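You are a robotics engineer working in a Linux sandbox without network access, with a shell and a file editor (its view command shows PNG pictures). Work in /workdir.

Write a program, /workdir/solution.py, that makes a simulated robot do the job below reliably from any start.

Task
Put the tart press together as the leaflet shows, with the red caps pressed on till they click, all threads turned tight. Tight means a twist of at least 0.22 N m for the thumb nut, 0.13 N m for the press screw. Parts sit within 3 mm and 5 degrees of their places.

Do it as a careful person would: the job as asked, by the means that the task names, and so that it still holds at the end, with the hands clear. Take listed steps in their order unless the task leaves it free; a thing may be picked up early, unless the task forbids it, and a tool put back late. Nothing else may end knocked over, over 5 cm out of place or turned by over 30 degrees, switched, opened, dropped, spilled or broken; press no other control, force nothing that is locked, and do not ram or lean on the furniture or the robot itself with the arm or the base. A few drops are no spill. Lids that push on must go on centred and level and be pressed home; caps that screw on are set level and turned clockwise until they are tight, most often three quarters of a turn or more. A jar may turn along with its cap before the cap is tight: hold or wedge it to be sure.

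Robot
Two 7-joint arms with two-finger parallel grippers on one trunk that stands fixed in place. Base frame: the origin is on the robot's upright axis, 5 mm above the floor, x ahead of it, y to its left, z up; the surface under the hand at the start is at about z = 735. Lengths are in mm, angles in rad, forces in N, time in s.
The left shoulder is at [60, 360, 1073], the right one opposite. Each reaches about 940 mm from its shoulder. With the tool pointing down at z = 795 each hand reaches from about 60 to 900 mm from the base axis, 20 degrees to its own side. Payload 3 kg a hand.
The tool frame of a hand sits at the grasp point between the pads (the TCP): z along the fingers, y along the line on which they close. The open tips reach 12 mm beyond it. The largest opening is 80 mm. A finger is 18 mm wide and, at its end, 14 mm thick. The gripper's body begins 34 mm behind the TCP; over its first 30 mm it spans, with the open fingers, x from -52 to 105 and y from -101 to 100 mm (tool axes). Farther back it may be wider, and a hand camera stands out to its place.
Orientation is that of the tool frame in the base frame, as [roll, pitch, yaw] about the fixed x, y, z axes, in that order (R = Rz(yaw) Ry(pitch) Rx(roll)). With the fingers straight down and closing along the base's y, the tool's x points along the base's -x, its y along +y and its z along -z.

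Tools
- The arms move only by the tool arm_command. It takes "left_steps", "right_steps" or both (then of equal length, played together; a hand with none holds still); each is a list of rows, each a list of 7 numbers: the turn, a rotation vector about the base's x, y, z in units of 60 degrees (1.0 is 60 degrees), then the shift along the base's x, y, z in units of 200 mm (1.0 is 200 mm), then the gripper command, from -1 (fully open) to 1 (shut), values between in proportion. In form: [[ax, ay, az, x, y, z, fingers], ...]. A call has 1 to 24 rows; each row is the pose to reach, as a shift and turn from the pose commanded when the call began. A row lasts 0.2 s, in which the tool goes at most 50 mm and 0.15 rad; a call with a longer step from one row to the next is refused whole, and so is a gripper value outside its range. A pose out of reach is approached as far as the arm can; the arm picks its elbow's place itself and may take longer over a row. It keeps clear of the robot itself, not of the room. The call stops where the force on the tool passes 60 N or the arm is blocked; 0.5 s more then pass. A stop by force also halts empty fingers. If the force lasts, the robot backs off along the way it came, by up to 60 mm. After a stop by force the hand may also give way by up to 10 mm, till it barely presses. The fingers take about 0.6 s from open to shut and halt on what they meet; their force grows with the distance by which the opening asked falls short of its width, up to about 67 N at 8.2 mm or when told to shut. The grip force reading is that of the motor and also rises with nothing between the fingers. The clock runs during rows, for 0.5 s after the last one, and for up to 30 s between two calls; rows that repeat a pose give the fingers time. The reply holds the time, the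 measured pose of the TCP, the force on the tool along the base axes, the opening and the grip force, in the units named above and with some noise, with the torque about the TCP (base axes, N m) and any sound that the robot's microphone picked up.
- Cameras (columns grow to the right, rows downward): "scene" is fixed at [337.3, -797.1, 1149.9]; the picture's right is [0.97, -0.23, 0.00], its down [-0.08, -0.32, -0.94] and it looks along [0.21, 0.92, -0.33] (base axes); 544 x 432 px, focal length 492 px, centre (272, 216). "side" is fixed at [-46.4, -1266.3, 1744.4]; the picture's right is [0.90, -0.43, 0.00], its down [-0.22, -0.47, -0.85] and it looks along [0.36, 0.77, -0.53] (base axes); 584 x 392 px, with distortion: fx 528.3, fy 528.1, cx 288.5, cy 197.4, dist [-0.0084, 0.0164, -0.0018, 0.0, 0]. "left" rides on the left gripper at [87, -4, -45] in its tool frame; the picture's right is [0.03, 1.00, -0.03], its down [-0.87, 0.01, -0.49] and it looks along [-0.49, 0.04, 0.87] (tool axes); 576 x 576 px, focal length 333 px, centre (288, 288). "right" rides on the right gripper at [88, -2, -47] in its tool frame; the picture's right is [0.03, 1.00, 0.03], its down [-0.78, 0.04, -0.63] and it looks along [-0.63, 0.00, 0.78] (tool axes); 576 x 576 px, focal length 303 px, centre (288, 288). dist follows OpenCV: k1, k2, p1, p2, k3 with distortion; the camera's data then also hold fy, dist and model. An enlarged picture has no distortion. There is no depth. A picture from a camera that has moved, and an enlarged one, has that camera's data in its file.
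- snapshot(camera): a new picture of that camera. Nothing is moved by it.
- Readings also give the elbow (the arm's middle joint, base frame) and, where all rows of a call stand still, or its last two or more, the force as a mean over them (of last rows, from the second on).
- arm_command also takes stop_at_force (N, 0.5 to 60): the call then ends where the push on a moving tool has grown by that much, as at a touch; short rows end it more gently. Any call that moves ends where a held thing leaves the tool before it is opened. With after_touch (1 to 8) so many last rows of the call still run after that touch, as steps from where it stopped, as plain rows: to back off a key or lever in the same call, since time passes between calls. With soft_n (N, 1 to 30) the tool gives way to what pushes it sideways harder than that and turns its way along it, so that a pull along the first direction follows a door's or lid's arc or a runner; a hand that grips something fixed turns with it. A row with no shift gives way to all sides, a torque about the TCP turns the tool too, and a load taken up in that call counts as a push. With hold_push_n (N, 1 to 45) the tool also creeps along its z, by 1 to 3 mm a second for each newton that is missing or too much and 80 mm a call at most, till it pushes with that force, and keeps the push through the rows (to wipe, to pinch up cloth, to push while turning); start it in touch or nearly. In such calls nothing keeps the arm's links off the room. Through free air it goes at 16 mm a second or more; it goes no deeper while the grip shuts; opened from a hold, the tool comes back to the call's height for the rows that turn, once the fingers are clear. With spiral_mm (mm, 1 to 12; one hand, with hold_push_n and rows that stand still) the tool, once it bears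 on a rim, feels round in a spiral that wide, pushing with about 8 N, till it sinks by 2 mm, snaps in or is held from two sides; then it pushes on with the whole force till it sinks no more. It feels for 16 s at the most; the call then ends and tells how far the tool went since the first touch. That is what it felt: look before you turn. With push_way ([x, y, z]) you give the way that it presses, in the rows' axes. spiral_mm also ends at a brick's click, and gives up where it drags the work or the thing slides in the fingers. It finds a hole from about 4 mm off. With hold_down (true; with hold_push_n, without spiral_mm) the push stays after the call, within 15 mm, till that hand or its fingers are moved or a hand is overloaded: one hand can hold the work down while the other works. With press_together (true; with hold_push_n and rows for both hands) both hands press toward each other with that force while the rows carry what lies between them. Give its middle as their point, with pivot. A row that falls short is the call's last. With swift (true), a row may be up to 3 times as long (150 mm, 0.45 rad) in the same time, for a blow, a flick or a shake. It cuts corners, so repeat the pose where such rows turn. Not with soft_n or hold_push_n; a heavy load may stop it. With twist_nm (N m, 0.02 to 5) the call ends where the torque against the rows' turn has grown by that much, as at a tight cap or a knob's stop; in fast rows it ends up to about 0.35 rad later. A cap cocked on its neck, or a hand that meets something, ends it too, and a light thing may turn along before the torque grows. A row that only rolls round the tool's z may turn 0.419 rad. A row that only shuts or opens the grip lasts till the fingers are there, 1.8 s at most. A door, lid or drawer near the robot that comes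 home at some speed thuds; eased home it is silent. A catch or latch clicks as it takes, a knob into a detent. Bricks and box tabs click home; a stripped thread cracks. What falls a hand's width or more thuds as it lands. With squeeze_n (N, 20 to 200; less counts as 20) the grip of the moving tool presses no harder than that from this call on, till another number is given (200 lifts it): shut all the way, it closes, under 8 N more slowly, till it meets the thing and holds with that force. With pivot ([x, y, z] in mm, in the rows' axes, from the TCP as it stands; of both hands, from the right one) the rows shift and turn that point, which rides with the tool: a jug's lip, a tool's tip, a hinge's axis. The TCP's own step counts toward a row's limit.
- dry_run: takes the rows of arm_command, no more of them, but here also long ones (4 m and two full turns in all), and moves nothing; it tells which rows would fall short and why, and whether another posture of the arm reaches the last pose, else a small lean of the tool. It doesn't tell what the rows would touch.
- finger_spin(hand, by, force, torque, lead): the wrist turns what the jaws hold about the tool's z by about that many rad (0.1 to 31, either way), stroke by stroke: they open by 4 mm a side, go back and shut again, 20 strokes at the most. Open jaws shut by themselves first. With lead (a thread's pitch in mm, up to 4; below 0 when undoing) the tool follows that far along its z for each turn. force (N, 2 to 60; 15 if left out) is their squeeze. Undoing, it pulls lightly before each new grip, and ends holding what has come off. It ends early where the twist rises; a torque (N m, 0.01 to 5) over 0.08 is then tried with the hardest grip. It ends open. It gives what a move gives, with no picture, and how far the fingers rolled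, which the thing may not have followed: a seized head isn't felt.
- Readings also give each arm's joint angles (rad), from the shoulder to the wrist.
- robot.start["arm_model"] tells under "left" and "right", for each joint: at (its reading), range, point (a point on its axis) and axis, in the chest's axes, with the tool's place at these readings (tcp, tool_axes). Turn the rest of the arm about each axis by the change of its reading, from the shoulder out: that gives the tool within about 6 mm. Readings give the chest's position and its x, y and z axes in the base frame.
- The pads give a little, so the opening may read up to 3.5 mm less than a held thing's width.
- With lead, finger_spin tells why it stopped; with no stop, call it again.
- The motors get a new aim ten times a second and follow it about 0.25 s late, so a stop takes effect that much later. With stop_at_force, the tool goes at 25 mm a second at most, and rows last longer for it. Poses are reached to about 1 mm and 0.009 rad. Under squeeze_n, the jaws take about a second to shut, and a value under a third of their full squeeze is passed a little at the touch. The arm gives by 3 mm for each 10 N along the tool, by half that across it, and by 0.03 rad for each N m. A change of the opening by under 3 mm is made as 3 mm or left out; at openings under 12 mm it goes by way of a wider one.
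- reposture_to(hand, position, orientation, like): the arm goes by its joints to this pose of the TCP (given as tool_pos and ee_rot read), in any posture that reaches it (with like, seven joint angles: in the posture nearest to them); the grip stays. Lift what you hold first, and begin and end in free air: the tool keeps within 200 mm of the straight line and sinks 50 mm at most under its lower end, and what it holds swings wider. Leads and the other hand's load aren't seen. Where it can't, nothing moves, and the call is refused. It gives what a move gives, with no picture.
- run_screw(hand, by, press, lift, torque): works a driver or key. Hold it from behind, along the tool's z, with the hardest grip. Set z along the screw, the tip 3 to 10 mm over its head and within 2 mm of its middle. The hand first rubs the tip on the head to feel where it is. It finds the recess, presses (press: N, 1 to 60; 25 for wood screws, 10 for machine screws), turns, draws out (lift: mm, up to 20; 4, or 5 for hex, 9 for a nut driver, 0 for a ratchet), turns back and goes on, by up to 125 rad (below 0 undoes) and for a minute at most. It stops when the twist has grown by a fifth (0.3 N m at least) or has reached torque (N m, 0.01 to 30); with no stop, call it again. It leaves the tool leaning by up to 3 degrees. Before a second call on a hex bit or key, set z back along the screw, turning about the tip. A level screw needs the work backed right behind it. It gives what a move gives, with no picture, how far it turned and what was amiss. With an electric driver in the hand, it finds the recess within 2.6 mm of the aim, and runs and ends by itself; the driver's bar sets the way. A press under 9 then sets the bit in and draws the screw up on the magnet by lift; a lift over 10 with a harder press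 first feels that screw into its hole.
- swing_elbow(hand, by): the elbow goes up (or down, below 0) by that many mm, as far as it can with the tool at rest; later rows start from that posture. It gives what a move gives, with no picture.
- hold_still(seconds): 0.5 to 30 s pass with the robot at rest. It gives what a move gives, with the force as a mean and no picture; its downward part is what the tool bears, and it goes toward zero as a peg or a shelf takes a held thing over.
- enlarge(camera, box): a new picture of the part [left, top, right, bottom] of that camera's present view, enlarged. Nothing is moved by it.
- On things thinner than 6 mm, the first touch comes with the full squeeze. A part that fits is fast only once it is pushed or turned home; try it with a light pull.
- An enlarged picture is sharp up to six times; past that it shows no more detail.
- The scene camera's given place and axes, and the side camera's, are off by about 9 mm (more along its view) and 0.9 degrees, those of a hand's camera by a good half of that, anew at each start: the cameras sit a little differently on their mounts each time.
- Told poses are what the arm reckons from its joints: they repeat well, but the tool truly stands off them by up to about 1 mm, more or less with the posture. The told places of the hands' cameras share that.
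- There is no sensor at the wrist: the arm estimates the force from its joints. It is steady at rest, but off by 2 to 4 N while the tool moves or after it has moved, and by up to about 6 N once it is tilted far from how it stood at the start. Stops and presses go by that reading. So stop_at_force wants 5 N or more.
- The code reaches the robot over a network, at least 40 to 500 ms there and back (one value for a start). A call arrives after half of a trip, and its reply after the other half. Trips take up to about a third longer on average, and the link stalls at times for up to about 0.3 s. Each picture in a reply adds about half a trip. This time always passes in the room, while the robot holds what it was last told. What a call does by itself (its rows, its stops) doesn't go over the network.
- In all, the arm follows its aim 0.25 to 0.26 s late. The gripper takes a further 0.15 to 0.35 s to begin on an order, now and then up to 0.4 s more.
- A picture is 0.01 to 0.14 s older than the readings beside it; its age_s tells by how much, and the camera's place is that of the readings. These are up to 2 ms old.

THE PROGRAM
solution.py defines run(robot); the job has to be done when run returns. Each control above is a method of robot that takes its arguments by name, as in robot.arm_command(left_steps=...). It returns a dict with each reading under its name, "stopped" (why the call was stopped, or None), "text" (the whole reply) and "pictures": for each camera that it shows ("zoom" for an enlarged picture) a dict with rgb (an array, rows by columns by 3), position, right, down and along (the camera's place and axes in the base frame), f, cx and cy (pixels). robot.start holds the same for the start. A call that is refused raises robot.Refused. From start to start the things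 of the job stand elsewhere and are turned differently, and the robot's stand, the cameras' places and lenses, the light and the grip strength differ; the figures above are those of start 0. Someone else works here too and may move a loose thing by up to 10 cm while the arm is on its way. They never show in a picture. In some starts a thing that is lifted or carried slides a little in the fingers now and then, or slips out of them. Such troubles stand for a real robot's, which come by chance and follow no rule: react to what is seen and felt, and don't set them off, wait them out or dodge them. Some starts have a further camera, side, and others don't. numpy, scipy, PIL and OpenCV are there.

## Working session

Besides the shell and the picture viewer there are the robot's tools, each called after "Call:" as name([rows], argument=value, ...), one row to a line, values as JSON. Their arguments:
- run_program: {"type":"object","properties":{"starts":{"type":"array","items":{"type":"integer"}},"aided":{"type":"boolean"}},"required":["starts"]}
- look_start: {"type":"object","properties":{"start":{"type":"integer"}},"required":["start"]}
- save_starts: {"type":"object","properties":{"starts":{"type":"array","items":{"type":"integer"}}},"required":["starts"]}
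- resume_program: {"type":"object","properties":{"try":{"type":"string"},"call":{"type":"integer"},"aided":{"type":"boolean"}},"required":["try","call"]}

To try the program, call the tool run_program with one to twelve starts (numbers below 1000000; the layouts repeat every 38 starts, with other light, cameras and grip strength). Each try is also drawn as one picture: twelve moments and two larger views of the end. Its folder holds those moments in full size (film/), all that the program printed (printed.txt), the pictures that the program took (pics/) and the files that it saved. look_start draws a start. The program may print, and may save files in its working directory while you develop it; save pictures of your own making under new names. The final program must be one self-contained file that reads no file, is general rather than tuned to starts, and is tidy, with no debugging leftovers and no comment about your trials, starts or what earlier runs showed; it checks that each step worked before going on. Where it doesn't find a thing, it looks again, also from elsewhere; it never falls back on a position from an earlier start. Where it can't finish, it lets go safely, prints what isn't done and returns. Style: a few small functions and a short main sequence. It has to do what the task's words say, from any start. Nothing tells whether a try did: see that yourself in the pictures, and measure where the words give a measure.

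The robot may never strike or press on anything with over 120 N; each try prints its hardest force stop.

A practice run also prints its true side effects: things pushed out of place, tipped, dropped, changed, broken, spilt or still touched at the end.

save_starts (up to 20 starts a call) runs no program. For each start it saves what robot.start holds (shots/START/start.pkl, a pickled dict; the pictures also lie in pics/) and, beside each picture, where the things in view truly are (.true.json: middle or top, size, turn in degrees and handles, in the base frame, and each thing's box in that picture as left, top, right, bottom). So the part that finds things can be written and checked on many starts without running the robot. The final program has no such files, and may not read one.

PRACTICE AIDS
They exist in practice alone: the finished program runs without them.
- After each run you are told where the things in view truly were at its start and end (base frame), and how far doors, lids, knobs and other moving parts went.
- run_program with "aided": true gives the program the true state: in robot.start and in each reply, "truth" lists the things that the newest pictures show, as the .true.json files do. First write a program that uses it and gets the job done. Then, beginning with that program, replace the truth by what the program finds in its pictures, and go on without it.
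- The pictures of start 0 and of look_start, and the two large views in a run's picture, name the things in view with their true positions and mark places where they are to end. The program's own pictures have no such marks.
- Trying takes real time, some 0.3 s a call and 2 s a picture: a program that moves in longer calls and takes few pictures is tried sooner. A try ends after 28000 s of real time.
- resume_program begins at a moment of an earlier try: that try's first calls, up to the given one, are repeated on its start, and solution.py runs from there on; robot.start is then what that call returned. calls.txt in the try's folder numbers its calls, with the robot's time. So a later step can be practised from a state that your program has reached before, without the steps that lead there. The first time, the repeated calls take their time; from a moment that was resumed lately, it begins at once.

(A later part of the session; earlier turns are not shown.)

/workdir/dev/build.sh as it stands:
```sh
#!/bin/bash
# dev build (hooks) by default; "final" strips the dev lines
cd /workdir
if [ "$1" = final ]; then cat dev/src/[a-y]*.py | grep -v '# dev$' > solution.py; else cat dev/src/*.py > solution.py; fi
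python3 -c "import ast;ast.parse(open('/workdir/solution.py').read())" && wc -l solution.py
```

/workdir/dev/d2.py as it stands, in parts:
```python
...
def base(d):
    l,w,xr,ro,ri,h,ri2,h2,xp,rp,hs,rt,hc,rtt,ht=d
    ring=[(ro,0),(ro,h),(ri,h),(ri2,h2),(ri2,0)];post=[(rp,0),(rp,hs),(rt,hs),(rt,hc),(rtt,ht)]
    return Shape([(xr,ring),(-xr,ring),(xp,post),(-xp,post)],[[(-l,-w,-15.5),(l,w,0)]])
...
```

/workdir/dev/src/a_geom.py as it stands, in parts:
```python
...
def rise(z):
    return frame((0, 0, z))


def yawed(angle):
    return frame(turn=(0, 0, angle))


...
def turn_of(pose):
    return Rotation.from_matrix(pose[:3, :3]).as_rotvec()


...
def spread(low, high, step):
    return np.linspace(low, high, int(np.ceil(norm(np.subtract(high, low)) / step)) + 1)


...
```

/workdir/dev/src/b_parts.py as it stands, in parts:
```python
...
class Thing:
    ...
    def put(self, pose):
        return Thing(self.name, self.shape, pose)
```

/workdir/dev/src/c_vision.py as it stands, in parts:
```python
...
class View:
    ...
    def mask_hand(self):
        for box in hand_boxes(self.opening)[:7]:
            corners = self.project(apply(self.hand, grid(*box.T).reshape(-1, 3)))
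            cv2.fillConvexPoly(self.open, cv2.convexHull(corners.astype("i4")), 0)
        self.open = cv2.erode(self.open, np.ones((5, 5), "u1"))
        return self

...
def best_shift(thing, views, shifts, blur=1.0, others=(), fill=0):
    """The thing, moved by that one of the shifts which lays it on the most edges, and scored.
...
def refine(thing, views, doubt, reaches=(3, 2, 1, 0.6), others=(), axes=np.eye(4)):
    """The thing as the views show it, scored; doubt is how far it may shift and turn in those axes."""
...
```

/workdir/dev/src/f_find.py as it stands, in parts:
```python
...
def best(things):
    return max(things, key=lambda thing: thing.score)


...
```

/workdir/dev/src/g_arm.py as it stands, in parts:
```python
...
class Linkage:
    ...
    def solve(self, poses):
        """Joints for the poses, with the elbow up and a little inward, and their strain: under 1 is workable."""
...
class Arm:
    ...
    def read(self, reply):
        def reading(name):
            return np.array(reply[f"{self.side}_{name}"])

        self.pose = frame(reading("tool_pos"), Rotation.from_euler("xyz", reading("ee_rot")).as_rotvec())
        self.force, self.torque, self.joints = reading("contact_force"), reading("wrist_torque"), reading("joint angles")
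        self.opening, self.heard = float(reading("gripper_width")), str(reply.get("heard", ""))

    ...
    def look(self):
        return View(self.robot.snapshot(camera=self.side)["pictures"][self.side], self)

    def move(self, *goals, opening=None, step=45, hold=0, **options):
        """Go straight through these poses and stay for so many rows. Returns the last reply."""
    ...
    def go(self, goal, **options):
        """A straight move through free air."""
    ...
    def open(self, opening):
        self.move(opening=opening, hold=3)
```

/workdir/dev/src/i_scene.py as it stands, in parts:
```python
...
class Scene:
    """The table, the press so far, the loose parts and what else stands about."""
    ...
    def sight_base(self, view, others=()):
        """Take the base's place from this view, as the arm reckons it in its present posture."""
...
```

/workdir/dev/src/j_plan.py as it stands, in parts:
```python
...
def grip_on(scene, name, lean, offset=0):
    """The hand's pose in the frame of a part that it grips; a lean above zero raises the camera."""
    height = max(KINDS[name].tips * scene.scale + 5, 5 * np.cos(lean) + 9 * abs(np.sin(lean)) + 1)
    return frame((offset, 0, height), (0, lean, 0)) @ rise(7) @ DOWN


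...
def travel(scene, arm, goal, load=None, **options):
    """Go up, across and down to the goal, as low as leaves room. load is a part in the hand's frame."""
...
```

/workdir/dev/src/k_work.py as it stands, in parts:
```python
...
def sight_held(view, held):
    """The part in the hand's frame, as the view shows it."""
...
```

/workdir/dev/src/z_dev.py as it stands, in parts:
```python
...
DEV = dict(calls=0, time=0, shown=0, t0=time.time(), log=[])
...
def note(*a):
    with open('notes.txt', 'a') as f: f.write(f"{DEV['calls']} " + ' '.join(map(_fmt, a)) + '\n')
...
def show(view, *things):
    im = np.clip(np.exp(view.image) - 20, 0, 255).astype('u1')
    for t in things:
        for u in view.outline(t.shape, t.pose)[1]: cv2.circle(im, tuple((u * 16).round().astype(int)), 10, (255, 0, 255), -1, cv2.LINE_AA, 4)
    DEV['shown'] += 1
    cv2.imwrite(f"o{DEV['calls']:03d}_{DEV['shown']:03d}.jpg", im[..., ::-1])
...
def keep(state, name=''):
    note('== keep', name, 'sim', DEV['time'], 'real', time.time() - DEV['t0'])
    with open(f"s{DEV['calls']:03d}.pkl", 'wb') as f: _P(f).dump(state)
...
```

```bash
cd /workdir/dev/src; cat k_work.py z_dev.py; cat ../exp.py; cat ../n.sh
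```

```text
# ---------------------------------------------------------------- handling the parts

def sight_loose(scene, arm, part):
    view, others = arm.look().mask_hand(), [thing for thing in [*scene.press, *scene.loose]
                                            if thing is not part and norm(thing.at - part.at) < 200]
    seen = best_shift(part, [view], level_shifts(4, 1), 1, others)
    spin = 0.05 * (bool(part.shape.boxes) or abs(part.pose[2, 2]) < 0.97)
    seen = best(refine(seen.put(seen.pose @ yawed(roll)), [view], (3, 3, 0.5, 0, 0, spin), (1.5, 1, 0.6), others)
                for roll in part.shape.rolls)
    note('  loose', seen.at - part.at, seen.score); show(view, seen)  # dev
    if seen.score < 0.3:
        raise Trouble(f"the {part.name} is not where it was")
    return seen


def sight_held(view, held):
    """The part in the hand's frame, as the view shows it."""
    seen = refine(held.put(view.hand @ held.pose), [view], (1, 0.3, 1, 0.003, 0.03, 0.003), (2, 1.2, 0.7), axes=view.hand)
    seen.pose = inv(view.hand) @ seen.pose
    note('  held', seen.at, seen.pose[:2, 2] * 1000, seen.score); show(view, seen.put(view.hand @ seen.pose))  # dev
    if seen.score < 0.25:
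        raise Trouble(f"the {held.name} is not between the fingers")
    return seen


def approach(scene, job):
    """Look at the part from above and bring the hand close. Returns the part and the hand's pose on it, as seen."""
    arm, part = job.arm, job.part
    travel(scene, arm, rise(70) @ job.take, opening=job.width + SLACK, hold=2)
    seen = sight_loose(scene, arm, part)
    turn = np.angle(np.vdot(*(complex(*thing.pose[:2, 2 * (not part.shape.boxes)]) for thing in (part, seen))) + 1e-3)
    pose = frame(seen.at, (0, 0, turn)) @ frame(-part.at) @ job.take
    arm.go(rise(25) @ pose)
    return seen, pose


def slide(scene, job):
    arm, (bar, pose) = job.arm, approach(scene, job)
    touched = arm.feel(rise(-4) @ pose)
    note('  touch', touched, (arm.pose - pose)[:3, 3], arm.force)  # dev
    arm.move(rise(-2.5) @ arm.aim, hold=2)
    note('  press', (arm.pose - pose)[:3, 3], arm.force)  # dev
    shift = job.leave @ inv(job.take)
    arm.move(shift @ arm.aim, step=6)
    note('  slid', (arm.pose - shift @ pose)[:3, 3], arm.force)  # dev
    arm.go(rise(70) @ arm.aim, step=20, hold=2)
    job.part.pose = shift @ bar.pose
    job.part.pose = sight_loose(scene, arm, job.part).pose


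def pick(scene, job):
    """Grip the part and lift it. Returns it in the hand's frame."""
    arm, part, kind = job.arm, job.part, KINDS[job.part.name]
    seen, pose = approach(scene, job)
    if arm.feel(pose, 8, 5):
        raise Trouble(f"something is in the way of the {part.name}")
    held = sight_held(arm.look().mask_hand(), part.put(inv(arm.pose) @ seen.pose))
    arm.grip(kind.squeeze)
    note('  gripped', arm.opening, job.width, held.at, arm.force)  # dev
    if abs(arm.opening + 1 - job.width) > 4:
        raise Trouble(f"the fingers missed the {part.name}")
    scene.loose.remove(part)
    arm.go(rise(40) @ pose, step=20)
    return held


def relocate(scene, job):
    arm, held = job.arm, pick(scene, job)
    place = job.leave @ inv(job.take) @ job.part.pose
    travel(scene, arm, rise(50) @ job.leave, held, hold=2)
    held = sight_held(arm.look().mask_hand(), held)
    arm.go(rise(12) @ place @ inv(held.pose))
    touched = arm.feel(rise(-4) @ place @ inv(held.pose))
    note('  set down', touched, (arm.pose @ held.pose - place)[:3, 3])  # dev
    arm.open(job.width + SLACK)
    arm.go(rise(70) @ arm.aim, step=20, hold=2)
    scene.loose.append(sight_loose(scene, arm, held.put(place)))


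def place(scene, arm, held, x, pose):
    kind, name = KINDS[held.name], held.name
    turn = yawed(turn_of(inv(scene.seat(name, x)) @ pose @ held.pose)[2])
    if held.shape.boxes:
        turn = yawed(np.pi * (turn[0, 0] < 0))
    lead = (kind.entry - kind.level) * scene.scale
    travel(scene, arm, rise(lead + 25) @ scene.seat(name, x) @ turn @ inv(held.pose), held, hold=3)
    view = arm.look().mask_hand()
    held = sight_held(view, held)
    scene.sight_base(view, [held.put(view.hand @ held.pose)])
    home = scene.seat(name, x) @ turn @ inv(held.pose)
    arm.go(rise(lead + 3) @ home, step=15, hold=3)
    note('  over', (arm.pose - arm.aim)[:3, 3], turn_of(arm.pose @ inv(arm.aim)) * 1000, arm.force)  # dev
    touched = arm.feel(rise(drop(scene, name) or -4) @ home)
    note('  down', touched, (arm.pose - home)[:3, 3], drop(scene, name), arm.force)  # dev
    return held, home


def let_go(scene, arm, held, x):
    pose = arm.pose @ held.pose
    arm.open(scene.width(held.name) + SLACK)
    arm.go(rise(60) @ arm.aim, step=20, hold=2)
    view = arm.look().mask_hand()
    pose[:3, 3] = scene.seat(held.name, x)[:3, 3]
    part = held.put(pose)
    scene.sight_base(view, [part])
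    seen = best_shift(part, [view], spread(-3, 15, 1)[:, None] * (0, 0, 1), 1, scene.press)
    seen = refine(seen, [view], (0.5, 0.5, 3, 0.02, 0.02, 0.01), (2, 1.2, 0.7), scene.press)
    note('  seated', (inv(scene.seat(held.name, x)) @ seen.pose)[:3, 3], seen.pose[:2, 2] * 1000, seen.score); show(view, seen)  # dev
    scene.placed.append(seen.put(inv(scene.base.pose) @ seen.pose))


def press_home(scene, arm, name, x, force=45):
    """Press on a part in its seat with the fingertips: astride the post and leaning clear of it, if it has one."""
    lean, opening = (0.72, 15) if KINDS[name].seats == POSTS else (0, 0)
    top, points = rise(scene.shapes[name].height), scene.obstacles()
    ways = np.array([tips_on(top @ yawed(turn), lean) for turn in np.arange(0, 6.28, 0.1)])
    high = points[points[:, 2] > (scene.seat(name, x) @ top)[2, 3] + 8]
    way = ways[costs(scene, arm, scene.seat(name, x) @ ways, opening, high).argmin()]
    note('  press', costs(scene, arm, scene.seat(name, x) @ ways, opening, high).min(), (scene.seat(name, x) @ way)[:3, 2])  # dev
    travel(scene, arm, rise(65) @ scene.seat(name, x) @ way, opening=opening, hold=4)
    scene.sight_base(arm.look().mask_hand())
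    home = scene.seat(name, x) @ way
    arm.go(rise(15) @ home, step=15)
    arm.feel(rise(-35) @ home, force, 2.5)
    note('  pressed', (arm.pose - home)[:3, 3], arm.force)  # dev
    clicked = "snap" in arm.heard or "click" in arm.heard
    arm.go(rise(65) @ home, step=15)
    return clicked


def tighten(scene, arm, held, home):
    for by, torque in ((31, .4), (31, .4), (3, .4), (3, .4), (3, .7)):
        reply = arm.robot.finger_spin(hand=arm.side, by=by, lead=1.25, torque=torque, force=25)
        arm.read(reply)
        arm.aim, arm.fingers = arm.pose, 1 - arm.opening / 40
        note('  spin', reply['stopped'], (arm.pose - home)[:3, 3], turn_of(inv(home) @ arm.pose), arm.torque, reply['text'].split('chest axes')[-1][70:].replace('\n', '|'))  # dev
        arm.look(); note([{k: v for k, v in t.items() if k in ('centre', 'turn', 'turned', 'yaw', 'yaw_deg')} for t in DEV['truth'] if 'nut' in t['name']])  # dev
        back = rise((arm.pose - home)[2, 3]) @ home
        arm.move(back @ yawed(turn_of(inv(home) @ arm.pose @ yawed(-1.5))[2] / 2 + 0.75), back)


def mount(scene, job):
    name = job.part.name
    x = min(scene.free_seats(name), key=lambda x: norm((scene.seat(name, x) - job.leave)[:2, 3]))
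    held, home = place(scene, job.arm, pick(scene, job), x, job.leave)
    scene.hands = (job.arm, held, home, x); keep(scene, 'placed')  # dev
    if name == "screw": raise Trouble('stop')  # dev
    if name == "nut":
        tighten(scene, job.arm, held, home)
    let_go(scene, job.arm, held, x)
    if name in ("bush", "cap", "pad"):
        press_home(scene, job.arm, name, x)


ACTIONS = {"mount": mount, "move": relocate, "slide": slide}


def run(robot):
    scene = Scene([Arm(robot, "left"), Arm(robot, "right")])
    for name in KINDS:
        while scene.free_seats(name):
            keep(scene, name)  # dev
            job = next_job(scene, name)
            note(job.action, job.part.name, job.arm.side, job.cost, job.part.at, job.take[:3, 0], job.leave[:3, 3], job.leave[:3, 0])  # dev
            ACTIONS[job.action](scene, job)




# ---- dev hooks
import pickle, os, time, traceback, io
np.set_printoptions(precision=2, suppress=True, linewidth=220)
DEV = dict(calls=0, time=0, shown=0, t0=time.time(), log=[])
def _fmt(x):
    if isinstance(x, (float, np.floating)): return f'{x:.2f}'
    if isinstance(x, (list, tuple)): return '(' + ' '.join(map(_fmt, x)) + ')'
    if isinstance(x, np.ndarray) and x.ndim == 1: return '[' + ' '.join(map(_fmt, x)) + ']'
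    return str(x)
def note(*a):
    with open('notes.txt', 'a') as f: f.write(f"{DEV['calls']} " + ' '.join(map(_fmt, a)) + '\n')
def heard(reply):
    return {k: v for k, v in reply.items() if k not in DEV['keys'] and 'mean force' not in k and 'as much as was asked' not in str(v)}
def show(view, *things):
    im = np.clip(np.exp(view.image) - 20, 0, 255).astype('u1')
    for t in things:
        for u in view.outline(t.shape, t.pose)[1]: cv2.circle(im, tuple((u * 16).round().astype(int)), 10, (255, 0, 255), -1, cv2.LINE_AA, 4)
    DEV['shown'] += 1
    cv2.imwrite(f"o{DEV['calls']:03d}_{DEV['shown']:03d}.jpg", im[..., ::-1])
class _P(pickle.Pickler):
    def persistent_id(self, o):
        if isinstance(o, _Spy): return 'robot'
        if isinstance(o, type) and globals().get(o.__name__) is o and o.__module__ == Arm.__module__: return o.__name__
class _U(pickle.Unpickler):
    def persistent_load(self, n): return DEV.get('robot') if n == 'robot' else globals()[n]
def keep(state, name=''):
    note('== keep', name, 'sim', DEV['time'], 'real', time.time() - DEV['t0'])
    with open(f"s{DEV['calls']:03d}.pkl", 'wb') as f: _P(f).dump(state)
def restore(path): return _U(open(path, 'rb')).load()
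class _Spy:
    def __init__(s, robot): s.r = robot; s.start = robot.start; s.Refused = robot.Refused
    def __getattr__(s, n):
        def call(**k):
            DEV['calls'] += 1
            r = getattr(s.r, n)(**k)
            DEV['time'] = r.get('time_s', DEV['time']); DEV['truth'] = r.get('truth', DEV.get('truth'))
            if 'time_s' in r:
                DEV['last'] = r
                if heard(r): note('   *', n, heard(r))
            return r
        return call
_look = Arm.look
def _logged_look(self):
    pic = self.robot.snapshot(camera=self.side)['pictures'][self.side]
    DEV['log'].append(dict(pic, rgb=cv2.imencode('.png', pic['rgb'])[1], tag=DEV['calls'], p=self.pose[:3, 3], R=self.pose[:3, :3], w=self.opening, side=self.side, mount=self.mount, truth=DEV.get('truth')))
    return View(pic, self)
Arm.look = _logged_look
_run, _Scene = run, Scene
def run(robot):
    DEV['robot'] = spy = _Spy(robot)
    DEV['keys'] = set(robot.start) | {'stopped', 'text', 'pictures', 'truth'} | {f"{s} joints allow a turn about the tool's z of" for s in ('left', 'right')}
    DEV['keys'] = {k for k in DEV['keys'] if 'sound' not in k and 'heard' not in k}
    if robot.start.get('time_s', 1) > 0:
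        path = open('/workdir/dev/resume.txt').read().strip(); old = restore(path); DEV['calls'] = int(path.split('/s')[-1][:-4])
        def init(self, arms):
            self.__dict__.update(old.__dict__); arms[:] = old.arms
        Scene.__init__ = init
    try:
        if os.path.exists('/workdir/dev/exp.py'): exec(open('/workdir/dev/exp.py').read(), globals())
        _run(spy)
    except Exception:
        note('\n'.join(l for l in traceback.format_exc().splitlines()[4:] if '^^' not in l and '~~' not in l)); print(traceback.format_exc()[-100:])
    note('== end sim', DEV['time'], 'real', time.time() - DEV['t0'])
    pickle.dump(DEV['log'], open('log.pkl', 'wb'))
_run0 = _run
def _run(robot):
    scene = Scene([Arm(robot, "left"), Arm(robot, "right")])
    arm, held, home, x = scene.hands
    arm.read(robot.start); arm.aim = arm.pose; arm.fingers = 0; DEV['calls'] = 540
    let_go(scene, arm, held, x)
    note(DEV['truth'][0])
    _run0(robot)
#!/bin/bash
cd /workdir; d=$(ls -d runs/* | tail -1); cat $d/notes.txt | cut -c1-${1:-220}
```

```bash
cd /workdir; tail -25 runs/023_start0/notes.txt | cut -c1-220; ls runs/023_start0 | tr '\n' ' '; ls runs/023_start0/film | head -30; cat dev/off.py; cat dev/mont.py
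```

```text
604   held [59.73 -0.12 21.91] [-963.74 -0.03] 0.48
605   gripped 43.50 42.79 [59.73 -0.12 21.91] [-1.80 -0.90 1.60]
606   travel 140.00
610   held [60.07 -0.12 21.64] [-966.41 0.02] 0.38
612   set down True [-0.09 -0.18 1.23]
615   loose [0.79 -3.20 0.08] 0.50
615 == keep screw sim 1545.10 real 341.72
615 mount screw right 3.78 [469.37 -3.20 738.36] [0.74 0.03 0.67] [587.94 24.60 883.26] [-0.85 -0.02 -0.52]
615   travel 80.00
619   loose [1.42 0.23 0.04] 0.41
622   held [31.33 0.04 58.89] [-519.89 1.14] 0.32
623   gripped 42.40 42.79 [31.33 0.04 58.89] [-0.70 -1.10 1.70]
624   travel 170.00
628   held [31.88 0.03 58.90] [-524.51 1.18] 0.31
628   base [-0.31 -0.56 -0.17] 0.55 0.61
629   over [0.16 -0.33 -0.06] [3.52 2.24 0.96] [-0.60 -0.80 -0.30]
630   down True [1.06 -0.03 41.75] 0 [1.70 -0.10 1.50]
630 == keep placed sim 1575.60 real 362.77
630   File "<string>", line 8, in _run
  File "solution.py", line 1193, in run
    ACTIONS[job.action](scene, job)
  File "solution.py", line 1175, in mount
    if name == "screw": raise Trouble('stop')  # dev
<run_path>.Trouble: stop
630 == end sim 1575.60 real 362.77
calls.txt film film.png log.pkl notes.txt o543_001.jpg o550_002.jpg o553_003.jpg o559_004.jpg o564_005.jpg o568_006.jpg o571_007.jpg o577_008.jpg o597_009.jpg o601_010.jpg o604_011.jpg o610_012.jpg o615_013.jpg o619_014.jpg o622_015.jpg o628_016.jpg pics printed.txt s543.pkl s564.pkl s579.pkl s597.pkl s615.pkl s630.pkl solution.py 00_1087s.png
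01_1161s.png
02_1161s.png
03_1223s.png
04_1289s.png
05_1289s.png
06_1363s.png
07_1363s.png
08_1438s.png
09_1517s.png
10_1517s.png
11_1576s.png
# offline helpers: load sources and logged pictures
import glob,pickle,types,sys,time,numpy as np,cv2
sys.path.insert(0,'/workdir/dev')
from mont import mont
np.set_printoptions(precision=2,suppress=True,linewidth=200)
for f in sorted(glob.glob('/workdir/dev/src/[a-y]*.py')): exec(compile(open(f).read(),f,'exec'))
def load(path):
    L=pickle.load(open(path,'rb'));arms={s:types.SimpleNamespace(side=s,mount=np.eye(4),sign=1 if s=='left' else -1) for s in('left','right')};V=[];truth=None
    for l in L:
        if not isinstance(l,dict): truth=l;continue
        a=arms[l['side']];a.pose=np.eye(4);a.pose[:3,:3]=l['R'];a.pose[:3,3]=l['p'];a.opening=l['w']
        if 'mount' in l: a.mount=l['mount']
        
        if l['rgb'].ndim<3: l['rgb']=cv2.imdecode(l['rgb'],1)
        v=View(l,a);v.rgb=l['rgb'];v.tag=l['tag'];V.append(v)
    return V,arms,truth
def overlay(v,things,others=()):
    im=v.rgb.copy()
    for t in things:
        for u in v.outline(t.shape,t.pose,others)[1]: cv2.circle(im,tuple((u*16).round().astype(int)),12,(255,0,255),-1,cv2.LINE_AA,4)
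    return im
NAMES={'press die':'die','fluted tart tin':'tin','press plunger':'plunger','stop sleeve':'sleeve','guide bush':'bush','ram bar':'ram bar','thrust pad':'pad','press bridge':'bridge','plunger cap':'cap','thumb nut':'nut'}
def views_of(run,st):
    import json,re
    start=pickle.load(open(f'/workdir/shots/{st}/start.pkl','rb')); robot=types.SimpleNamespace(start=start)
    arms={s:Arm(robot,s) for s in('left','right')}; off={s:inv(View(start['pictures'][s],a).told)@a.pose for s,a in arms.items()}; cal={}
    for l in open(run+'/notes.txt'):
        if ' cal ' in l: cal[l.split()[2]]=np.array([float(x) for x in re.findall(r'-?\d+\.\d+',l)])/[1,1,1,1e3,1e3,1e3,1,1,1,1e3,1e3]
    V=[]
    for f in sorted(glob.glob(run+'/pics/*.json')):
        n,side=f.split('/')[-1][:-5].split('_')
        if int(n)==0 or side not in arms: continue
        pic=json.load(open(f)); pic['rgb']=cv2.imread(f[:-4]+'png')[...,::-1].copy(); a=arms[side]; a.mount=frame(cal[side][:3],cal[side][3:6])
        v=View(pic,a); v.hand=v.told@off[side]; v.rgb=pic['rgb']; v.tag=int(n); V.append(v.mask_hand())
    return V,(cal['left']+cal['right'])/2
def survey_of(st):
    if st not in (0,1,3,5,6,8,10,11):
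        V,n=views_of(glob.glob(f'/workdir/runs/01[67]_start{st}')[0],st)
        return V[:7]+V[10:17],frame(n[6:9],(0,0,n[9])),n[10],None
    M=pickle.load(open('/workdir/dev/cal.pkl','rb'))
    V,arms,truth=load(f'/workdir/runs/008_start{st}/log.pkl')
    for s in arms: arms[s].mount=frame(M[st,s][:3],M[st,s][3:6])
    n=(M[st,'left']+M[st,'right'])/2
    return [v.mask_hand() for v in V[:7]+V[8:15]],frame(n[6:9],(0,0,n[9])),n[10],truth

def note(*a): print(*a)
def show(*a): pass
class _U(pickle.Unpickler):
    def persistent_load(self, n): return None if n == 'robot' else globals()[n]
def restore(path): return _U(open(path, 'rb')).load()
class _P(pickle.Pickler):
    def persistent_id(self, o):
        if isinstance(o, type) and globals().get(o.__name__) is o and o.__module__ == Arm.__module__: return o.__name__
def scene_of(st):
    import os
    path=f'/workdir/dev/scene{st}.pkl'
    if os.path.exists(path): return restore(path)
    views,pose,scale,truth=survey_of(st)
    robot=types.SimpleNamespace(start=pickle.load(open(f'/workdir/shots/{st}/start.pkl','rb')))
    self=Scene.__new__(Scene); self.arms=[Arm(robot,s) for s in('left','right')]
    for a in self.arms: a.robot=None; a.pose=a.aim=a.rest
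    self.loose,self.placed,self.scale=[],[],scale
    self.shapes = {name: shape.scaled(self.scale) for name, shape in SHAPES.items()}
    self.base = Thing("base", self.shapes["base"], pose); self.table = pose[2,3] - PLATE * self.scale
    edges = EdgeMap(views, self.table, *WORK_AREA)
    self.wall, self.leaflet = find_wall(views, self.table), find_leaflet(edges, self.scale)
    self.read_table(edges)
    _P(open(path,'wb')).dump(self)
    return self
def topview(sc,extra=(),k=0.5):
    im=np.full((int(800*k),int(1300*k),3),255,'u1')
    def px(p): return np.c_[(680-p[:,1])*k,(1050-p[:,0])*k].astype(int)
    for u in px(sc.clutter): cv2.circle(im,tuple(u),1,(255,150,0),-1)
    for t,c in [(sc.leaflet,(200,200,200))]+[(t,(0,150,0)) for t in sc.press]+[(t,(0,0,255)) for t in sc.loose]+[(t,(255,0,0)) for t in extra]:
        for u in px(t.cloud): cv2.circle(im,tuple(u),1,c,-1)
    for t in sc.loose: cv2.putText(im,t.name[:3],tuple(px(t.at[None])[0]+(6,-6)),0,0.35,(0,0,0))
    cv2.line(im,*map(tuple,px(apply(sc.wall,np.array([[-400,0,0],[400,0,0.]])))),(0,0,0))
    return im
def why(sc,arm,pose,name,but=None):
    boxes=hand_boxes(jaw(sc,name)); out=[]
    for t in [sc.leaflet,*sc.press,*sc.loose,types.SimpleNamespace(name='clutter',cloud=sc.clutter)]:
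        if t is but or not len(t.cloud): continue
        near=apply(inv(pose),t.cloud)[:,None]
        g=np.maximum(boxes[:,0]-near,near-boxes[:,1]); g=(norm(np.maximum(g,0),axis=2)+np.minimum(g.max(2),0)).min(0)
        out+=[f"{t.name}/{'pad f2 f3 pad f2 f3 palm body back cam boom wrist'.split()[k]}:{g[k]:.0f}" for k in np.where(g<4)[0]]
    return f'strain {arm.links.solve([pose])[1][0]:.2f} '+' '.join(out)
import sys,glob
from PIL import Image,ImageDraw
def mont(fs,out='/tmp/a.png',cols=3,size=576):
    rows=(len(fs)+cols-1)//cols
    W=Image.new('RGB',(cols*size,rows*size))
    for i,f in enumerate(fs):
        im=Image.open(f) if isinstance(f,str) else Image.fromarray(f)
        k=size/max(im.size);im=im.convert('RGB').resize((int(im.size[0]*k),int(im.size[1]*k)),Image.LANCZOS)
        if isinstance(f,str): ImageDraw.Draw(im).text((3,3),f.split('/')[-1],fill=(255,255,0))
        W.paste(im,((i%cols)*size,(i//cols)*size))
    W.save(out)
if __name__=='__main__':
    mont(sys.argv[3:],cols=int(sys.argv[1]),size=int(sys.argv[2]))
```

```bash
cd /workdir; python3 dev/mont.py 3 500 runs/023_start0/film/11_1576s.png runs/023_start0/o628_016.jpg runs/023_start0/o622_015.jpg
```

```text
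(no output)
```

View /tmp/a.png

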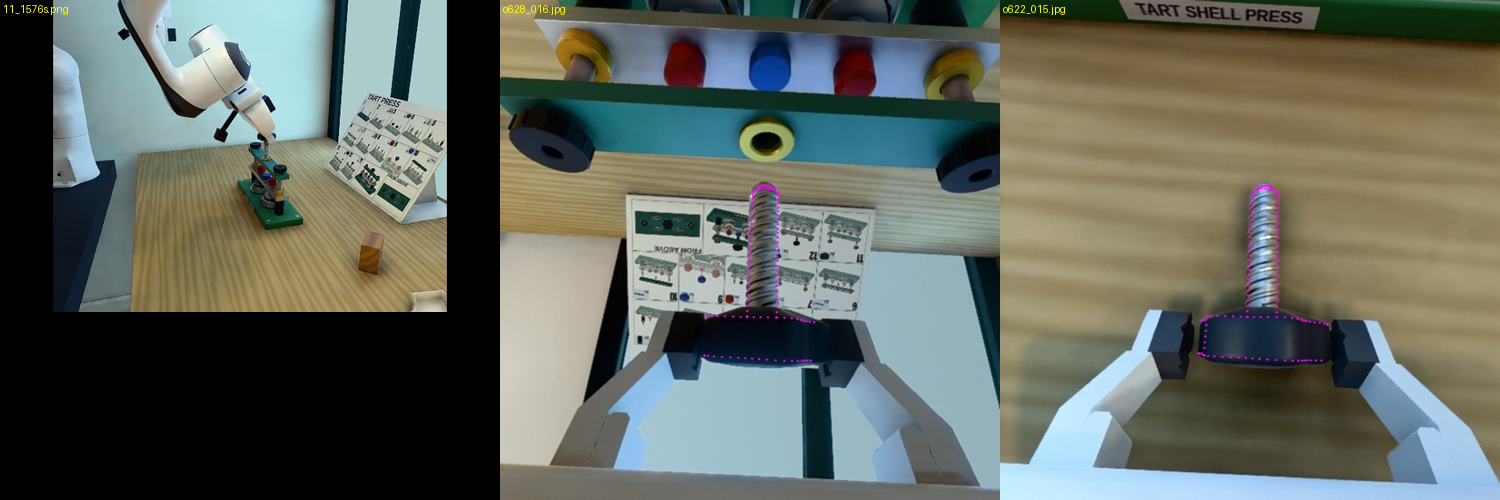

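```bash
cd /workdir; echo /workdir/runs/023_start0/s630.pkl > dev/resume.txt
cat > dev/exp.py <<'E'
def _run(robot):
    scene = Scene([Arm(robot, "left"), Arm(robot, "right")])
    arm, held, home, x = scene.hands
    seat = scene.seat('screw', 0)
    def about(pose, a, dz=0): return rise(dz) @ seat @ yawed(a) @ inv(seat) @ pose
    def rep(tag):
        p = inv(seat) @ arm.pose @ held.pose
        note(tag, p[:3, 3], p[:2, 2] * 1000, arm.force, arm.torque, arm.joints)
    rep('start')
    arm.move(rise(-2) @ arm.aim, hold=2); rep('push')
    for n in range(4):
        a = arm.aim
        arm.move(*[about(a, -0.1 * k) for k in (1, 2, 3)], hold=2); rep('turn')
    v = arm.look().mask_hand(); sight_held(v, held)
    pose = arm.pose @ held.pose
    arm.open(60); rep('open')
    arm.go(arm.aim @ rise(-50), step=20, hold=2)
    v = arm.look().mask_hand()
    seen = refine(held.put(pose), [v], (0.5, 0.5, 3, 0.05, 0.05, 0.05), (3, 2, 1.2, 0.7), scene.press)
    note('seen', (inv(seat) @ seen.pose)[:3, 3], seen.pose[:2, 2] * 1000, seen.score); show(v, seen)
    scene.screw = seen
    keep(scene, 'released')
E
dev/build.sh
```

```text
1261 solution.py
```

Call:
resume_program(try="023_start0", call=630, aided=true)

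```text
start 0: the program ran to its end; ended at 1590 s after 9 calls; force stops 0; side effects: none; picture: runs/024_start0/film.png
truly, at the start (base frame, mm): press die middle [605.0, 419.0, 744.0], turned -105.0 degrees; fluted tart tin middle [374.0, -148.0, 743.0], turned -85.0 degrees; press plunger middle [523.0, 28.0, 762.0], turned -65.0 degrees; stop sleeve middle [620.0, -232.0, 756.0], turned -159.0 degrees; guide bush middle [441.0, -84.0, 744.0], turned 46.0 degrees; press die middle [780.0, -194.0, 744.0], turned -137.0 degrees; fluted tart tin middle [481.0, 70.0, 743.0], turned -95.0 degrees; press plunger middle [466.0, 390.0, 762.0], turned -29.0 degrees; stop sleeve middle [751.0, 198.0, 756.0], turned -109.0 degrees; guide bush middle [568.0, -328.0, 744.0], turned -138.0 degrees; ram bar middle [668.0, 79.0, 740.0], turned -79.0 degrees; thrust pad middle [456.0, 153.0, 743.0], turned 27.0 degrees; press bridge middle [741.0, 17.0, 742.0], turned -86.0 degrees; plunger cap middle [729.0, -179.0, 743.0], turned -91.0 degrees; thumb nut middle [809.0, -46.0, 742.0], turned 1.0 degrees; plunger cap middle [748.0, -146.0, 743.0], turned -89.0 degrees
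truly, at the end (base frame, mm): press die middle [590.0, 69.0, 762.0], turned -163.0 degrees; fluted tart tin middle [593.0, -20.0, 767.0], turned -23.0 degrees; press plunger middle [593.0, -20.0, 789.0], turned -4.0 degrees; stop sleeve middle [594.0, -74.0, 774.0], turned -156.0 degrees; guide bush middle [588.0, 122.0, 806.0], turned 49.0 degrees; press die middle [592.0, -20.0, 762.0], turned -75.0 degrees; fluted tart tin middle [590.0, 70.0, 767.0], turned -154.0 degrees; press plunger middle [590.0, 70.0, 789.0], turned -86.0 degrees; stop sleeve middle [588.0, 122.0, 774.0], turned -107.0 degrees; guide bush middle [594.0, -73.0, 806.0], turned -136.0 degrees; ram bar middle [591.0, 25.0, 801.0], turned 92.0 degrees; thrust pad middle [591.0, 25.0, 807.0], turned -26.0 degrees; press bridge middle [591.0, 24.0, 854.0], turned -88.0 degrees; plunger cap middle [593.0, -20.0, 815.0], turned 1.0 degrees; thumb nut middle [588.0, 123.0, 865.0], turned 61.0 degrees; plunger cap middle [590.0, 70.0, 815.0], turned 178.0 degrees
```

```bash
cd /workdir; dev/n.sh 250
```

```text
630 start [0.47 -0.98 41.75] [-7.84 -1.12] [1.70 -0.10 1.50] [0.09 -0.11 -0.12] [0.74 0.39 -0.14 2.07 -0.86 0.33 1.38]
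631 push [0.00 -0.12 41.85] [2.54 -2.14] [-0.90 -2.00 1.20] [0.22 0.03 0.12] [0.76 0.39 -0.15 2.07 -0.85 0.33 1.36]
632 turn [-0.19 -0.78 41.25] [-4.05 -0.99] [1.60 -1.90 2.40] [0.52 0.12 -0.06] [0.84 0.41 -0.18 2.00 -0.79 0.53 1.60]
633 turn [-0.15 -0.69 40.94] [-6.71 -0.43] [2.70 2.20 -3.50] [0.01 -0.17 -0.11] [0.89 0.46 -0.18 1.90 -0.68 0.75 1.80]
634 turn [-0.90 -0.37 40.45] [-3.90 1.49] [2.50 -2.20 -0.50] [0.14 0.00 -0.20] [0.92 0.53 -0.19 1.77 -0.56 0.96 1.97]
635 turn [-1.01 -0.33 40.05] [-2.36 2.93] [4.20 -0.70 -3.70] [0.27 0.15 -0.28] [1.08 0.64 -0.39 1.62 -0.32 1.13 2.08]
636   held [32.85 0.06 58.53] [-535.96 0.93] 0.37
637 open [-1.23 -0.38 40.06] [-0.48 3.65] [1.50 0.20 2.10] [0.03 0.34 -0.38] [1.08 0.64 -0.39 1.62 -0.32 1.14 2.08]
639 seen [-1.57 -0.21 40.69] [1.32 8.77] 0.56
639 == keep released sim 1588.70 real 262.51
639 == end sim 1588.70 real 262.51
```

```bash
cd /workdir; ls runs/024_start0 runs/024_start0/film; python3 dev/mont.py 3 576 runs/024_start0/film/11_*.png runs/024_start0/o*.jpg
```

```text
runs/024_start0:
calls.txt
film
film.png
log.pkl
notes.txt
o636_001.jpg
o639_002.jpg
pics
printed.txt
s639.pkl
solution.py

runs/024_start0/film:
00_1217s.png
01_1217s.png
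02_1282s.png
03_1282s.png
04_1363s.png
05_1363s.png
06_1437s.png
07_1437s.png
08_1516s.png
09_1516s.png
10_1590s.png
11_1590s.png
```

View /tmp/a.png

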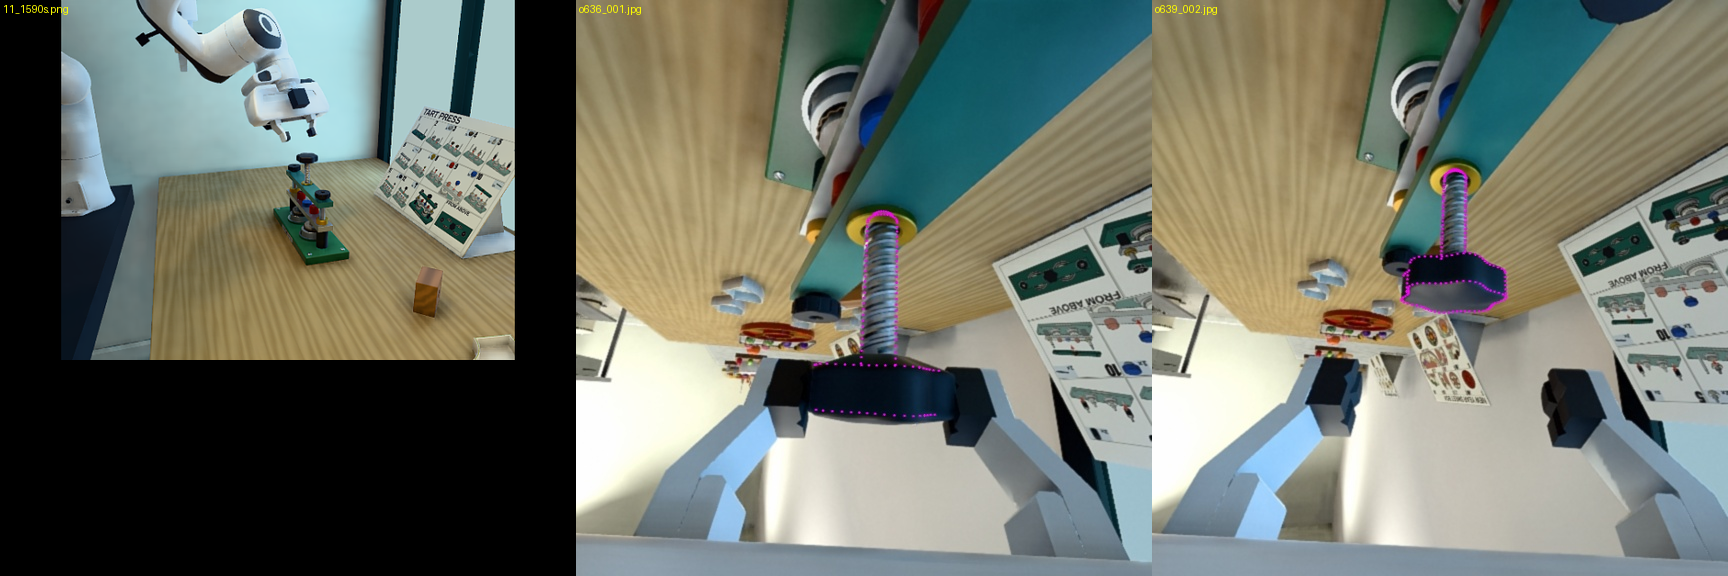

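```bash
cd /workdir
echo /workdir/runs/024_start0/s639.pkl > dev/resume.txt
cat > dev/exp.py <<'E'
def _run(robot):
    scene = Scene([Arm(robot, "left"), Arm(robot, "right")])
    arm, held, home, x = scene.hands
    seat = scene.seat('screw', 0); screw = scene.screw
    note(arm.links.range)
    z = (inv(seat) @ screw.pose)[2, 3]
    grip = grip_on(scene, 'screw', 0)
    yaws = np.arange(0, 6.28, 0.1)
    J, S = arm.links.solve([seat @ rise(z) @ yawed(a) @ grip for a in yaws])
    mid = yaws[abs(J[:, 6] - arm.links.range[6].mean()).argmin()]
    def at(z, a): return seat @ rise(z) @ yawed(mid + a) @ grip
    scene.placed.append(screw.put(inv(scene.base.pose) @ screw.pose))
    travel(scene, arm, at(z + 40, np.pi / 2), opening=62, hold=3)
    scene.placed.pop()
    def see():
        nonlocal screw
        v = arm.look().mask_hand()
        s = best_shift(screw, [v], spread(-8, 4, 0.5)[:, None] * (0, 0, 1), 1, scene.press)
        screw = best(refine(s.put(s.pose @ yawed(r)), [v], (0.2, 0.2, 3, 0.002, 0.002, 0.2), (2, 1.2, 0.7), scene.press) for r in s.shape.rolls)
        p = inv(seat) @ screw.pose
        note('seen', p[:3, 3], turn_of(p)[2] % (np.pi / 3), screw.score); show(v, screw)
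        return p[2, 3]
    scene.sight_base(arm.look().mask_hand(), [screw])
    z = see()
    for n in range(14):
        arm.go(at(z, np.pi / 2), step=15)
        z = see()
        if z < 6: break
        arm.go(at(z, np.pi / 2))
        arm.grip(20); note('grip', arm.opening, arm.force, arm.torque)
        for k in (1, 2):
            r = arm.move(at(z - 2 * k, np.pi / 2 * (1 - k)), twist_nm=0.3)
            note(' turned', r['stopped'], (arm.pose - arm.aim)[:3, 3], turn_of(inv(arm.aim) @ arm.pose) * 1000, arm.force, arm.torque, arm.joints[6])
        arm.open(62)
        z -= 4
        arm.go(at(z, 0))
    scene.screw = screw; scene.mid = mid
    keep(scene, 'near')
E
dev/build.sh
```

```text
1261 solution.py
```

Call:
resume_program(try="024_start0", call=639, aided=true)

```text
start 0: the program ran to its end; ended at 1784 s after 71 calls; force stops 0; side effects: the hand isn't clear of press bridge; picture: runs/025_start0/film.png
truly, at the start (base frame, mm): press die middle [605.0, 419.0, 744.0], turned -105.0 degrees; fluted tart tin middle [374.0, -148.0, 743.0], turned -85.0 degrees; press plunger middle [523.0, 28.0, 762.0], turned -65.0 degrees; stop sleeve middle [620.0, -232.0, 756.0], turned -159.0 degrees; guide bush middle [441.0, -84.0, 744.0], turned 46.0 degrees; press die middle [780.0, -194.0, 744.0], turned -137.0 degrees; fluted tart tin middle [481.0, 70.0, 743.0], turned -95.0 degrees; press plunger middle [466.0, 390.0, 762.0], turned -29.0 degrees; stop sleeve middle [751.0, 198.0, 756.0], turned -109.0 degrees; guide bush middle [568.0, -328.0, 744.0], turned -138.0 degrees; ram bar middle [668.0, 79.0, 740.0], turned -79.0 degrees; thrust pad middle [456.0, 153.0, 743.0], turned 27.0 degrees; press bridge middle [741.0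, 17.0, 742.0], turned -86.0 degrees; plunger cap middle [729.0, -179.0, 743.0], turned -91.0 degrees; thumb nut middle [809.0, -46.0, 742.0], turned 1.0 degrees; plunger cap middle [748.0, -146.0, 743.0], turned -89.0 degrees
truly, at the end (base frame, mm): press die middle [590.0, 69.0, 762.0], turned -163.0 degrees; fluted tart tin middle [593.0, -20.0, 767.0], turned -23.0 degrees; press plunger middle [593.0, -20.0, 789.0], turned -4.0 degrees; stop sleeve middle [594.0, -74.0, 774.0], turned -156.0 degrees; guide bush middle [588.0, 122.0, 806.0], turned 49.0 degrees; press die middle [592.0, -20.0, 762.0], turned -75.0 degrees; fluted tart tin middle [590.0, 70.0, 767.0], turned -154.0 degrees; press plunger middle [590.0, 70.0, 789.0], turned -86.0 degrees; stop sleeve middle [588.0, 122.0, 774.0], turned -107.0 degrees; guide bush middle [594.0, -73.0, 806.0], turned -136.0 degrees; ram bar middle [591.0, 25.0, 801.0], turned 92.0 degrees; thrust pad middle [591.0, 25.0, 807.0], turned -26.0 degrees; press bridge middle [591.0, 24.0, 854.0], turned -88.0 degrees; plunger cap middle [593.0, -20.0, 815.0], turned 1.0 degrees; thumb nut middle [588.0, 123.0, 865.0], turned 61.0 degrees; plunger cap middle [590.0, 70.0, 815.0], turned 178.0 degrees
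```

```bash
cd /workdir; dev/n.sh 250
```

```text
639 [[-2.86  2.86]
 [-1.73  1.73]
 [-2.86  2.86]
 [ 0.1   3.04]
 [-2.86  2.86]
 [-0.58  3.12]
 [-3.65  2.08]]
639   travel 80.00
643   base [0.07 0.02 -0.05] -0.48 0.71
644 seen [-1.49 -0.22 40.74] 0.09 0.57
646 seen [-1.40 -0.23 41.13] 0.13 0.47
648 grip 43.70 [1.40 -1.80 1.60] [0.22 0.28 -0.01]
649  turned None [-0.59 -0.55 -0.45] [-1.59 -0.00 4.58] [-1.80 -4.00 0.80] [-0.05 0.16 -0.09] -0.82
650  turned None [-0.79 0.05 -0.95] [-1.59 4.00 0.97] [-3.10 -1.00 1.00] [0.02 0.01 -0.22] 0.64
654 seen [-1.38 -0.21 36.86] 0.12 0.54
656 grip 43.70 [-1.00 -0.10 0.70] [0.12 0.04 -0.27]
657  turned None [-0.59 -0.65 -0.48] [1.58 4.01 6.58] [-2.20 -5.70 1.90] [0.35 0.21 -0.16] -0.81
658  turned None [-0.89 -0.05 -0.78] [1.59 0.00 4.97] [-4.10 -2.00 1.30] [0.27 0.06 -0.28] 0.63
662 seen [-1.36 -0.20 32.05] 0.12 0.55
664 grip 43.70 [-0.70 -0.60 1.50] [0.03 -0.05 -0.05]
665  turned None [-0.49 -0.95 -0.17] [-1.60 0.99 6.58] [-2.20 -4.00 1.70] [0.13 0.10 -0.25] -0.81
666  turned None [-1.19 0.25 -0.67] [0.41 4.00 0.97] [-4.90 -0.40 1.30] [0.08 0.03 -0.25] 0.63
670 seen [-1.31 -0.19 27.17] 0.11 0.53
672 grip 43.50 [-1.50 -1.50 1.10] [0.11 -0.04 -0.08]
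673  turned None [-0.39 -0.55 -0.18] [-3.60 3.99 3.59] [-2.70 -4.00 1.90] [-0.03 0.17 -0.16] -0.82
674  turned None [-0.79 0.05 -0.68] [0.40 2.00 4.97] [-4.30 -0.10 1.50] [-0.04 0.10 -0.19] 0.62
678 seen [-1.30 -0.17 22.64] 0.11 0.54
680 grip 43.50 [-2.10 -1.10 1.00] [0.15 -0.04 -0.28]
681  turned None [-0.49 -0.35 -0.36] [0.58 4.00 8.58] [-1.90 -2.70 1.20] [-0.08 0.02 -0.19] -0.81
682  turned None [-0.79 -0.15 -0.76] [3.59 3.01 4.96] [-4.80 -0.50 1.70] [0.07 -0.06 -0.26] 0.62
686 seen [-1.30 -0.16 17.70] 0.10 0.62
688 grip 43.70 [-0.10 0.30 0.50] [-0.06 0.17 -0.03]
689  turned None [-0.39 -0.65 -0.62] [-3.60 2.99 4.58] [-4.30 -3.20 0.20] [0.11 -0.09 -0.14] -0.82
690  turned None [-0.69 -0.25 -0.72] [-1.60 3.00 1.97] [-5.70 -0.20 1.70] [0.04 -0.08 -0.07] 0.62
694 seen [-1.27 -0.16 13.06] 0.11 0.59
696 grip 43.50 [-0.90 0.00 1.50] [0.01 0.09 -0.07]
697  turned None [-0.39 0.05 0.22] [0.41 0.00 6.58] [-1.80 0.10 2.80] [-0.06 -0.01 -0.17] -0.82
698  turned None [-0.49 -0.25 -0.18] [-0.61 4.00 7.97] [-3.20 -1.00 2.50] [0.04 0.04 -0.12] 0.63
702 seen [-1.24 -0.15 8.24] 0.11 0.61
704 grip 43.70 [-2.80 -1.80 2.60] [0.18 -0.08 -0.34]
705    * arm_command {'stopped in row 5 (right hand)': 'the torque grew by the amount asked; the commanded pose is now the measured one'}
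705    move right [0.38 0.09 -1.14] [0.68 2.11 -1201.42] [-1.40 -0.20 0.90]
705  turned stopped in row 5 (right hand): the torque grew by the amount asked; the commanded pose is now the measured one [0.00 0.00 0.00] [-0.00 0.00 -0.00] [-1.40 -0.20 0.90] [-0.05 0.08 -0.17] -1.93
706  turned None [-0.59 -0.15 -0.76] [0.40 2.00 2.97] [-4.20 0.10 0.40] [0.18 -0.02 -0.19] 0.62
710 seen [-1.21 -0.13 3.07] 0.08 0.63
710 == keep near sim 1782.90 real 201.83
710 == end sim 1782.90 real 201.83
```

```bash
cd /workdir
echo /workdir/runs/025_start0/s710.pkl > dev/resume.txt
cat > dev/exp.py <<'E'
def _run(robot):
    scene = Scene([Arm(robot, "left"), Arm(robot, "right")])
    arm, held, home, x = scene.hands
    seat = scene.seat('screw', 0); screw = scene.screw; mid = scene.mid
    grip = grip_on(scene, 'screw', 0)
    def at(z, a): return seat @ rise(z) @ yawed(mid + a) @ grip
    def see():
        nonlocal screw
        v = arm.look().mask_hand()
        s = best_shift(screw, [v], spread(-8, 4, 0.5)[:, None] * (0, 0, 1), 1, scene.press)
        screw = best(refine(s.put(s.pose @ yawed(r)), [v], (0.2, 0.2, 3, 0.002, 0.002, 0.2), (2, 1.2, 0.7), scene.press) for r in s.shape.rolls)
        p = inv(seat) @ screw.pose
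        note('seen', p[:3, 3], turn_of(p)[2] % (np.pi / 3), screw.score); show(v, screw)
        return p[2, 3]
    z = 3
    for n in range(3):
        arm.go(at(z, np.pi / 2))
        reply = robot.finger_spin(hand=arm.side, by=4, lead=4, torque=0.25, force=20)
        arm.read(reply); arm.aim, arm.fingers = arm.pose, 1 - arm.opening / 40
        note('spin', DEV['time'], reply['stopped'], arm.torque, arm.joints[6], reply['text'].split('chest axes')[-1][70:].replace('\n', '|'))
        arm.open(62); arm.go(at(z, 0)); arm.go(at(z, np.pi / 2)); z = see()
    for sq in (20, 200):
        arm.grip(sq)
        for k in range(1, 13):
            arm.move(at(z, np.pi / 2 - 0.08 * k), hold=1)
            note(' t', k * .08, turn_of(inv(arm.aim) @ arm.pose)[2] * 1000, arm.torque[2], arm.opening)
        arm.open(62); arm.go(at(z, np.pi / 2)); z = see()
E
dev/build.sh
```

```text
1261 solution.py
```

Call:
resume_program(try="025_start0", call=710, aided=true)

```text
start 0: the program ran to its end; ended at 1912 s after 50 calls; force stops 0; side effects: the hand isn't clear of press bridge; picture: runs/026_start0/film.png
truly, at the start (base frame, mm): press die middle [605.0, 419.0, 744.0], turned -105.0 degrees; fluted tart tin middle [374.0, -148.0, 743.0], turned -85.0 degrees; press plunger middle [523.0, 28.0, 762.0], turned -65.0 degrees; stop sleeve middle [620.0, -232.0, 756.0], turned -159.0 degrees; guide bush middle [441.0, -84.0, 744.0], turned 46.0 degrees; press die middle [780.0, -194.0, 744.0], turned -137.0 degrees; fluted tart tin middle [481.0, 70.0, 743.0], turned -95.0 degrees; press plunger middle [466.0, 390.0, 762.0], turned -29.0 degrees; stop sleeve middle [751.0, 198.0, 756.0], turned -109.0 degrees; guide bush middle [568.0, -328.0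, 744.0], turned -138.0 degrees; ram bar middle [668.0, 79.0, 740.0], turned -79.0 degrees; thrust pad middle [456.0, 153.0, 743.0], turned 27.0 degrees; press bridge middle [741.0, 17.0, 742.0], turned -86.0 degrees; plunger cap middle [729.0, -179.0, 743.0], turned -91.0 degrees; thumb nut middle [809.0, -46.0, 742.0], turned 1.0 degrees; plunger cap middle [748.0, -146.0, 743.0], turned -89.0 degrees
truly, at the end (base frame, mm): press die middle [590.0, 69.0, 762.0], turned -163.0 degrees; fluted tart tin middle [593.0, -20.0, 767.0], turned -23.0 degrees; press plunger middle [593.0, -20.0, 789.0], turned -4.0 degrees; stop sleeve middle [594.0, -74.0, 774.0], turned -156.0 degrees; guide bush middle [588.0, 122.0, 806.0], turned 49.0 degrees; press die middle [592.0, -20.0, 762.0], turned -75.0 degrees; fluted tart tin middle [590.0, 70.0, 767.0], turned -154.0 degrees; press plunger middle [590.0, 70.0, 789.0], turned -86.0 degrees; stop sleeve middle [588.0, 122.0, 774.0], turned -107.0 degrees; guide bush middle [594.0, -73.0, 806.0], turned -136.0 degrees; ram bar middle [591.0, 25.0, 801.0], turned 92.0 degrees; thrust pad middle [591.0, 25.0, 807.0], turned -26.0 degrees; press bridge middle [591.0, 24.0, 854.0], turned -88.0 degrees; plunger cap middle [593.0, -20.0, 815.0], turned 1.0 degrees; thumb nut middle [588.0, 123.0, 865.0], turned 61.0 degrees; plunger cap middle [590.0, 70.0, 815.0], turned 178.0 degrees
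```

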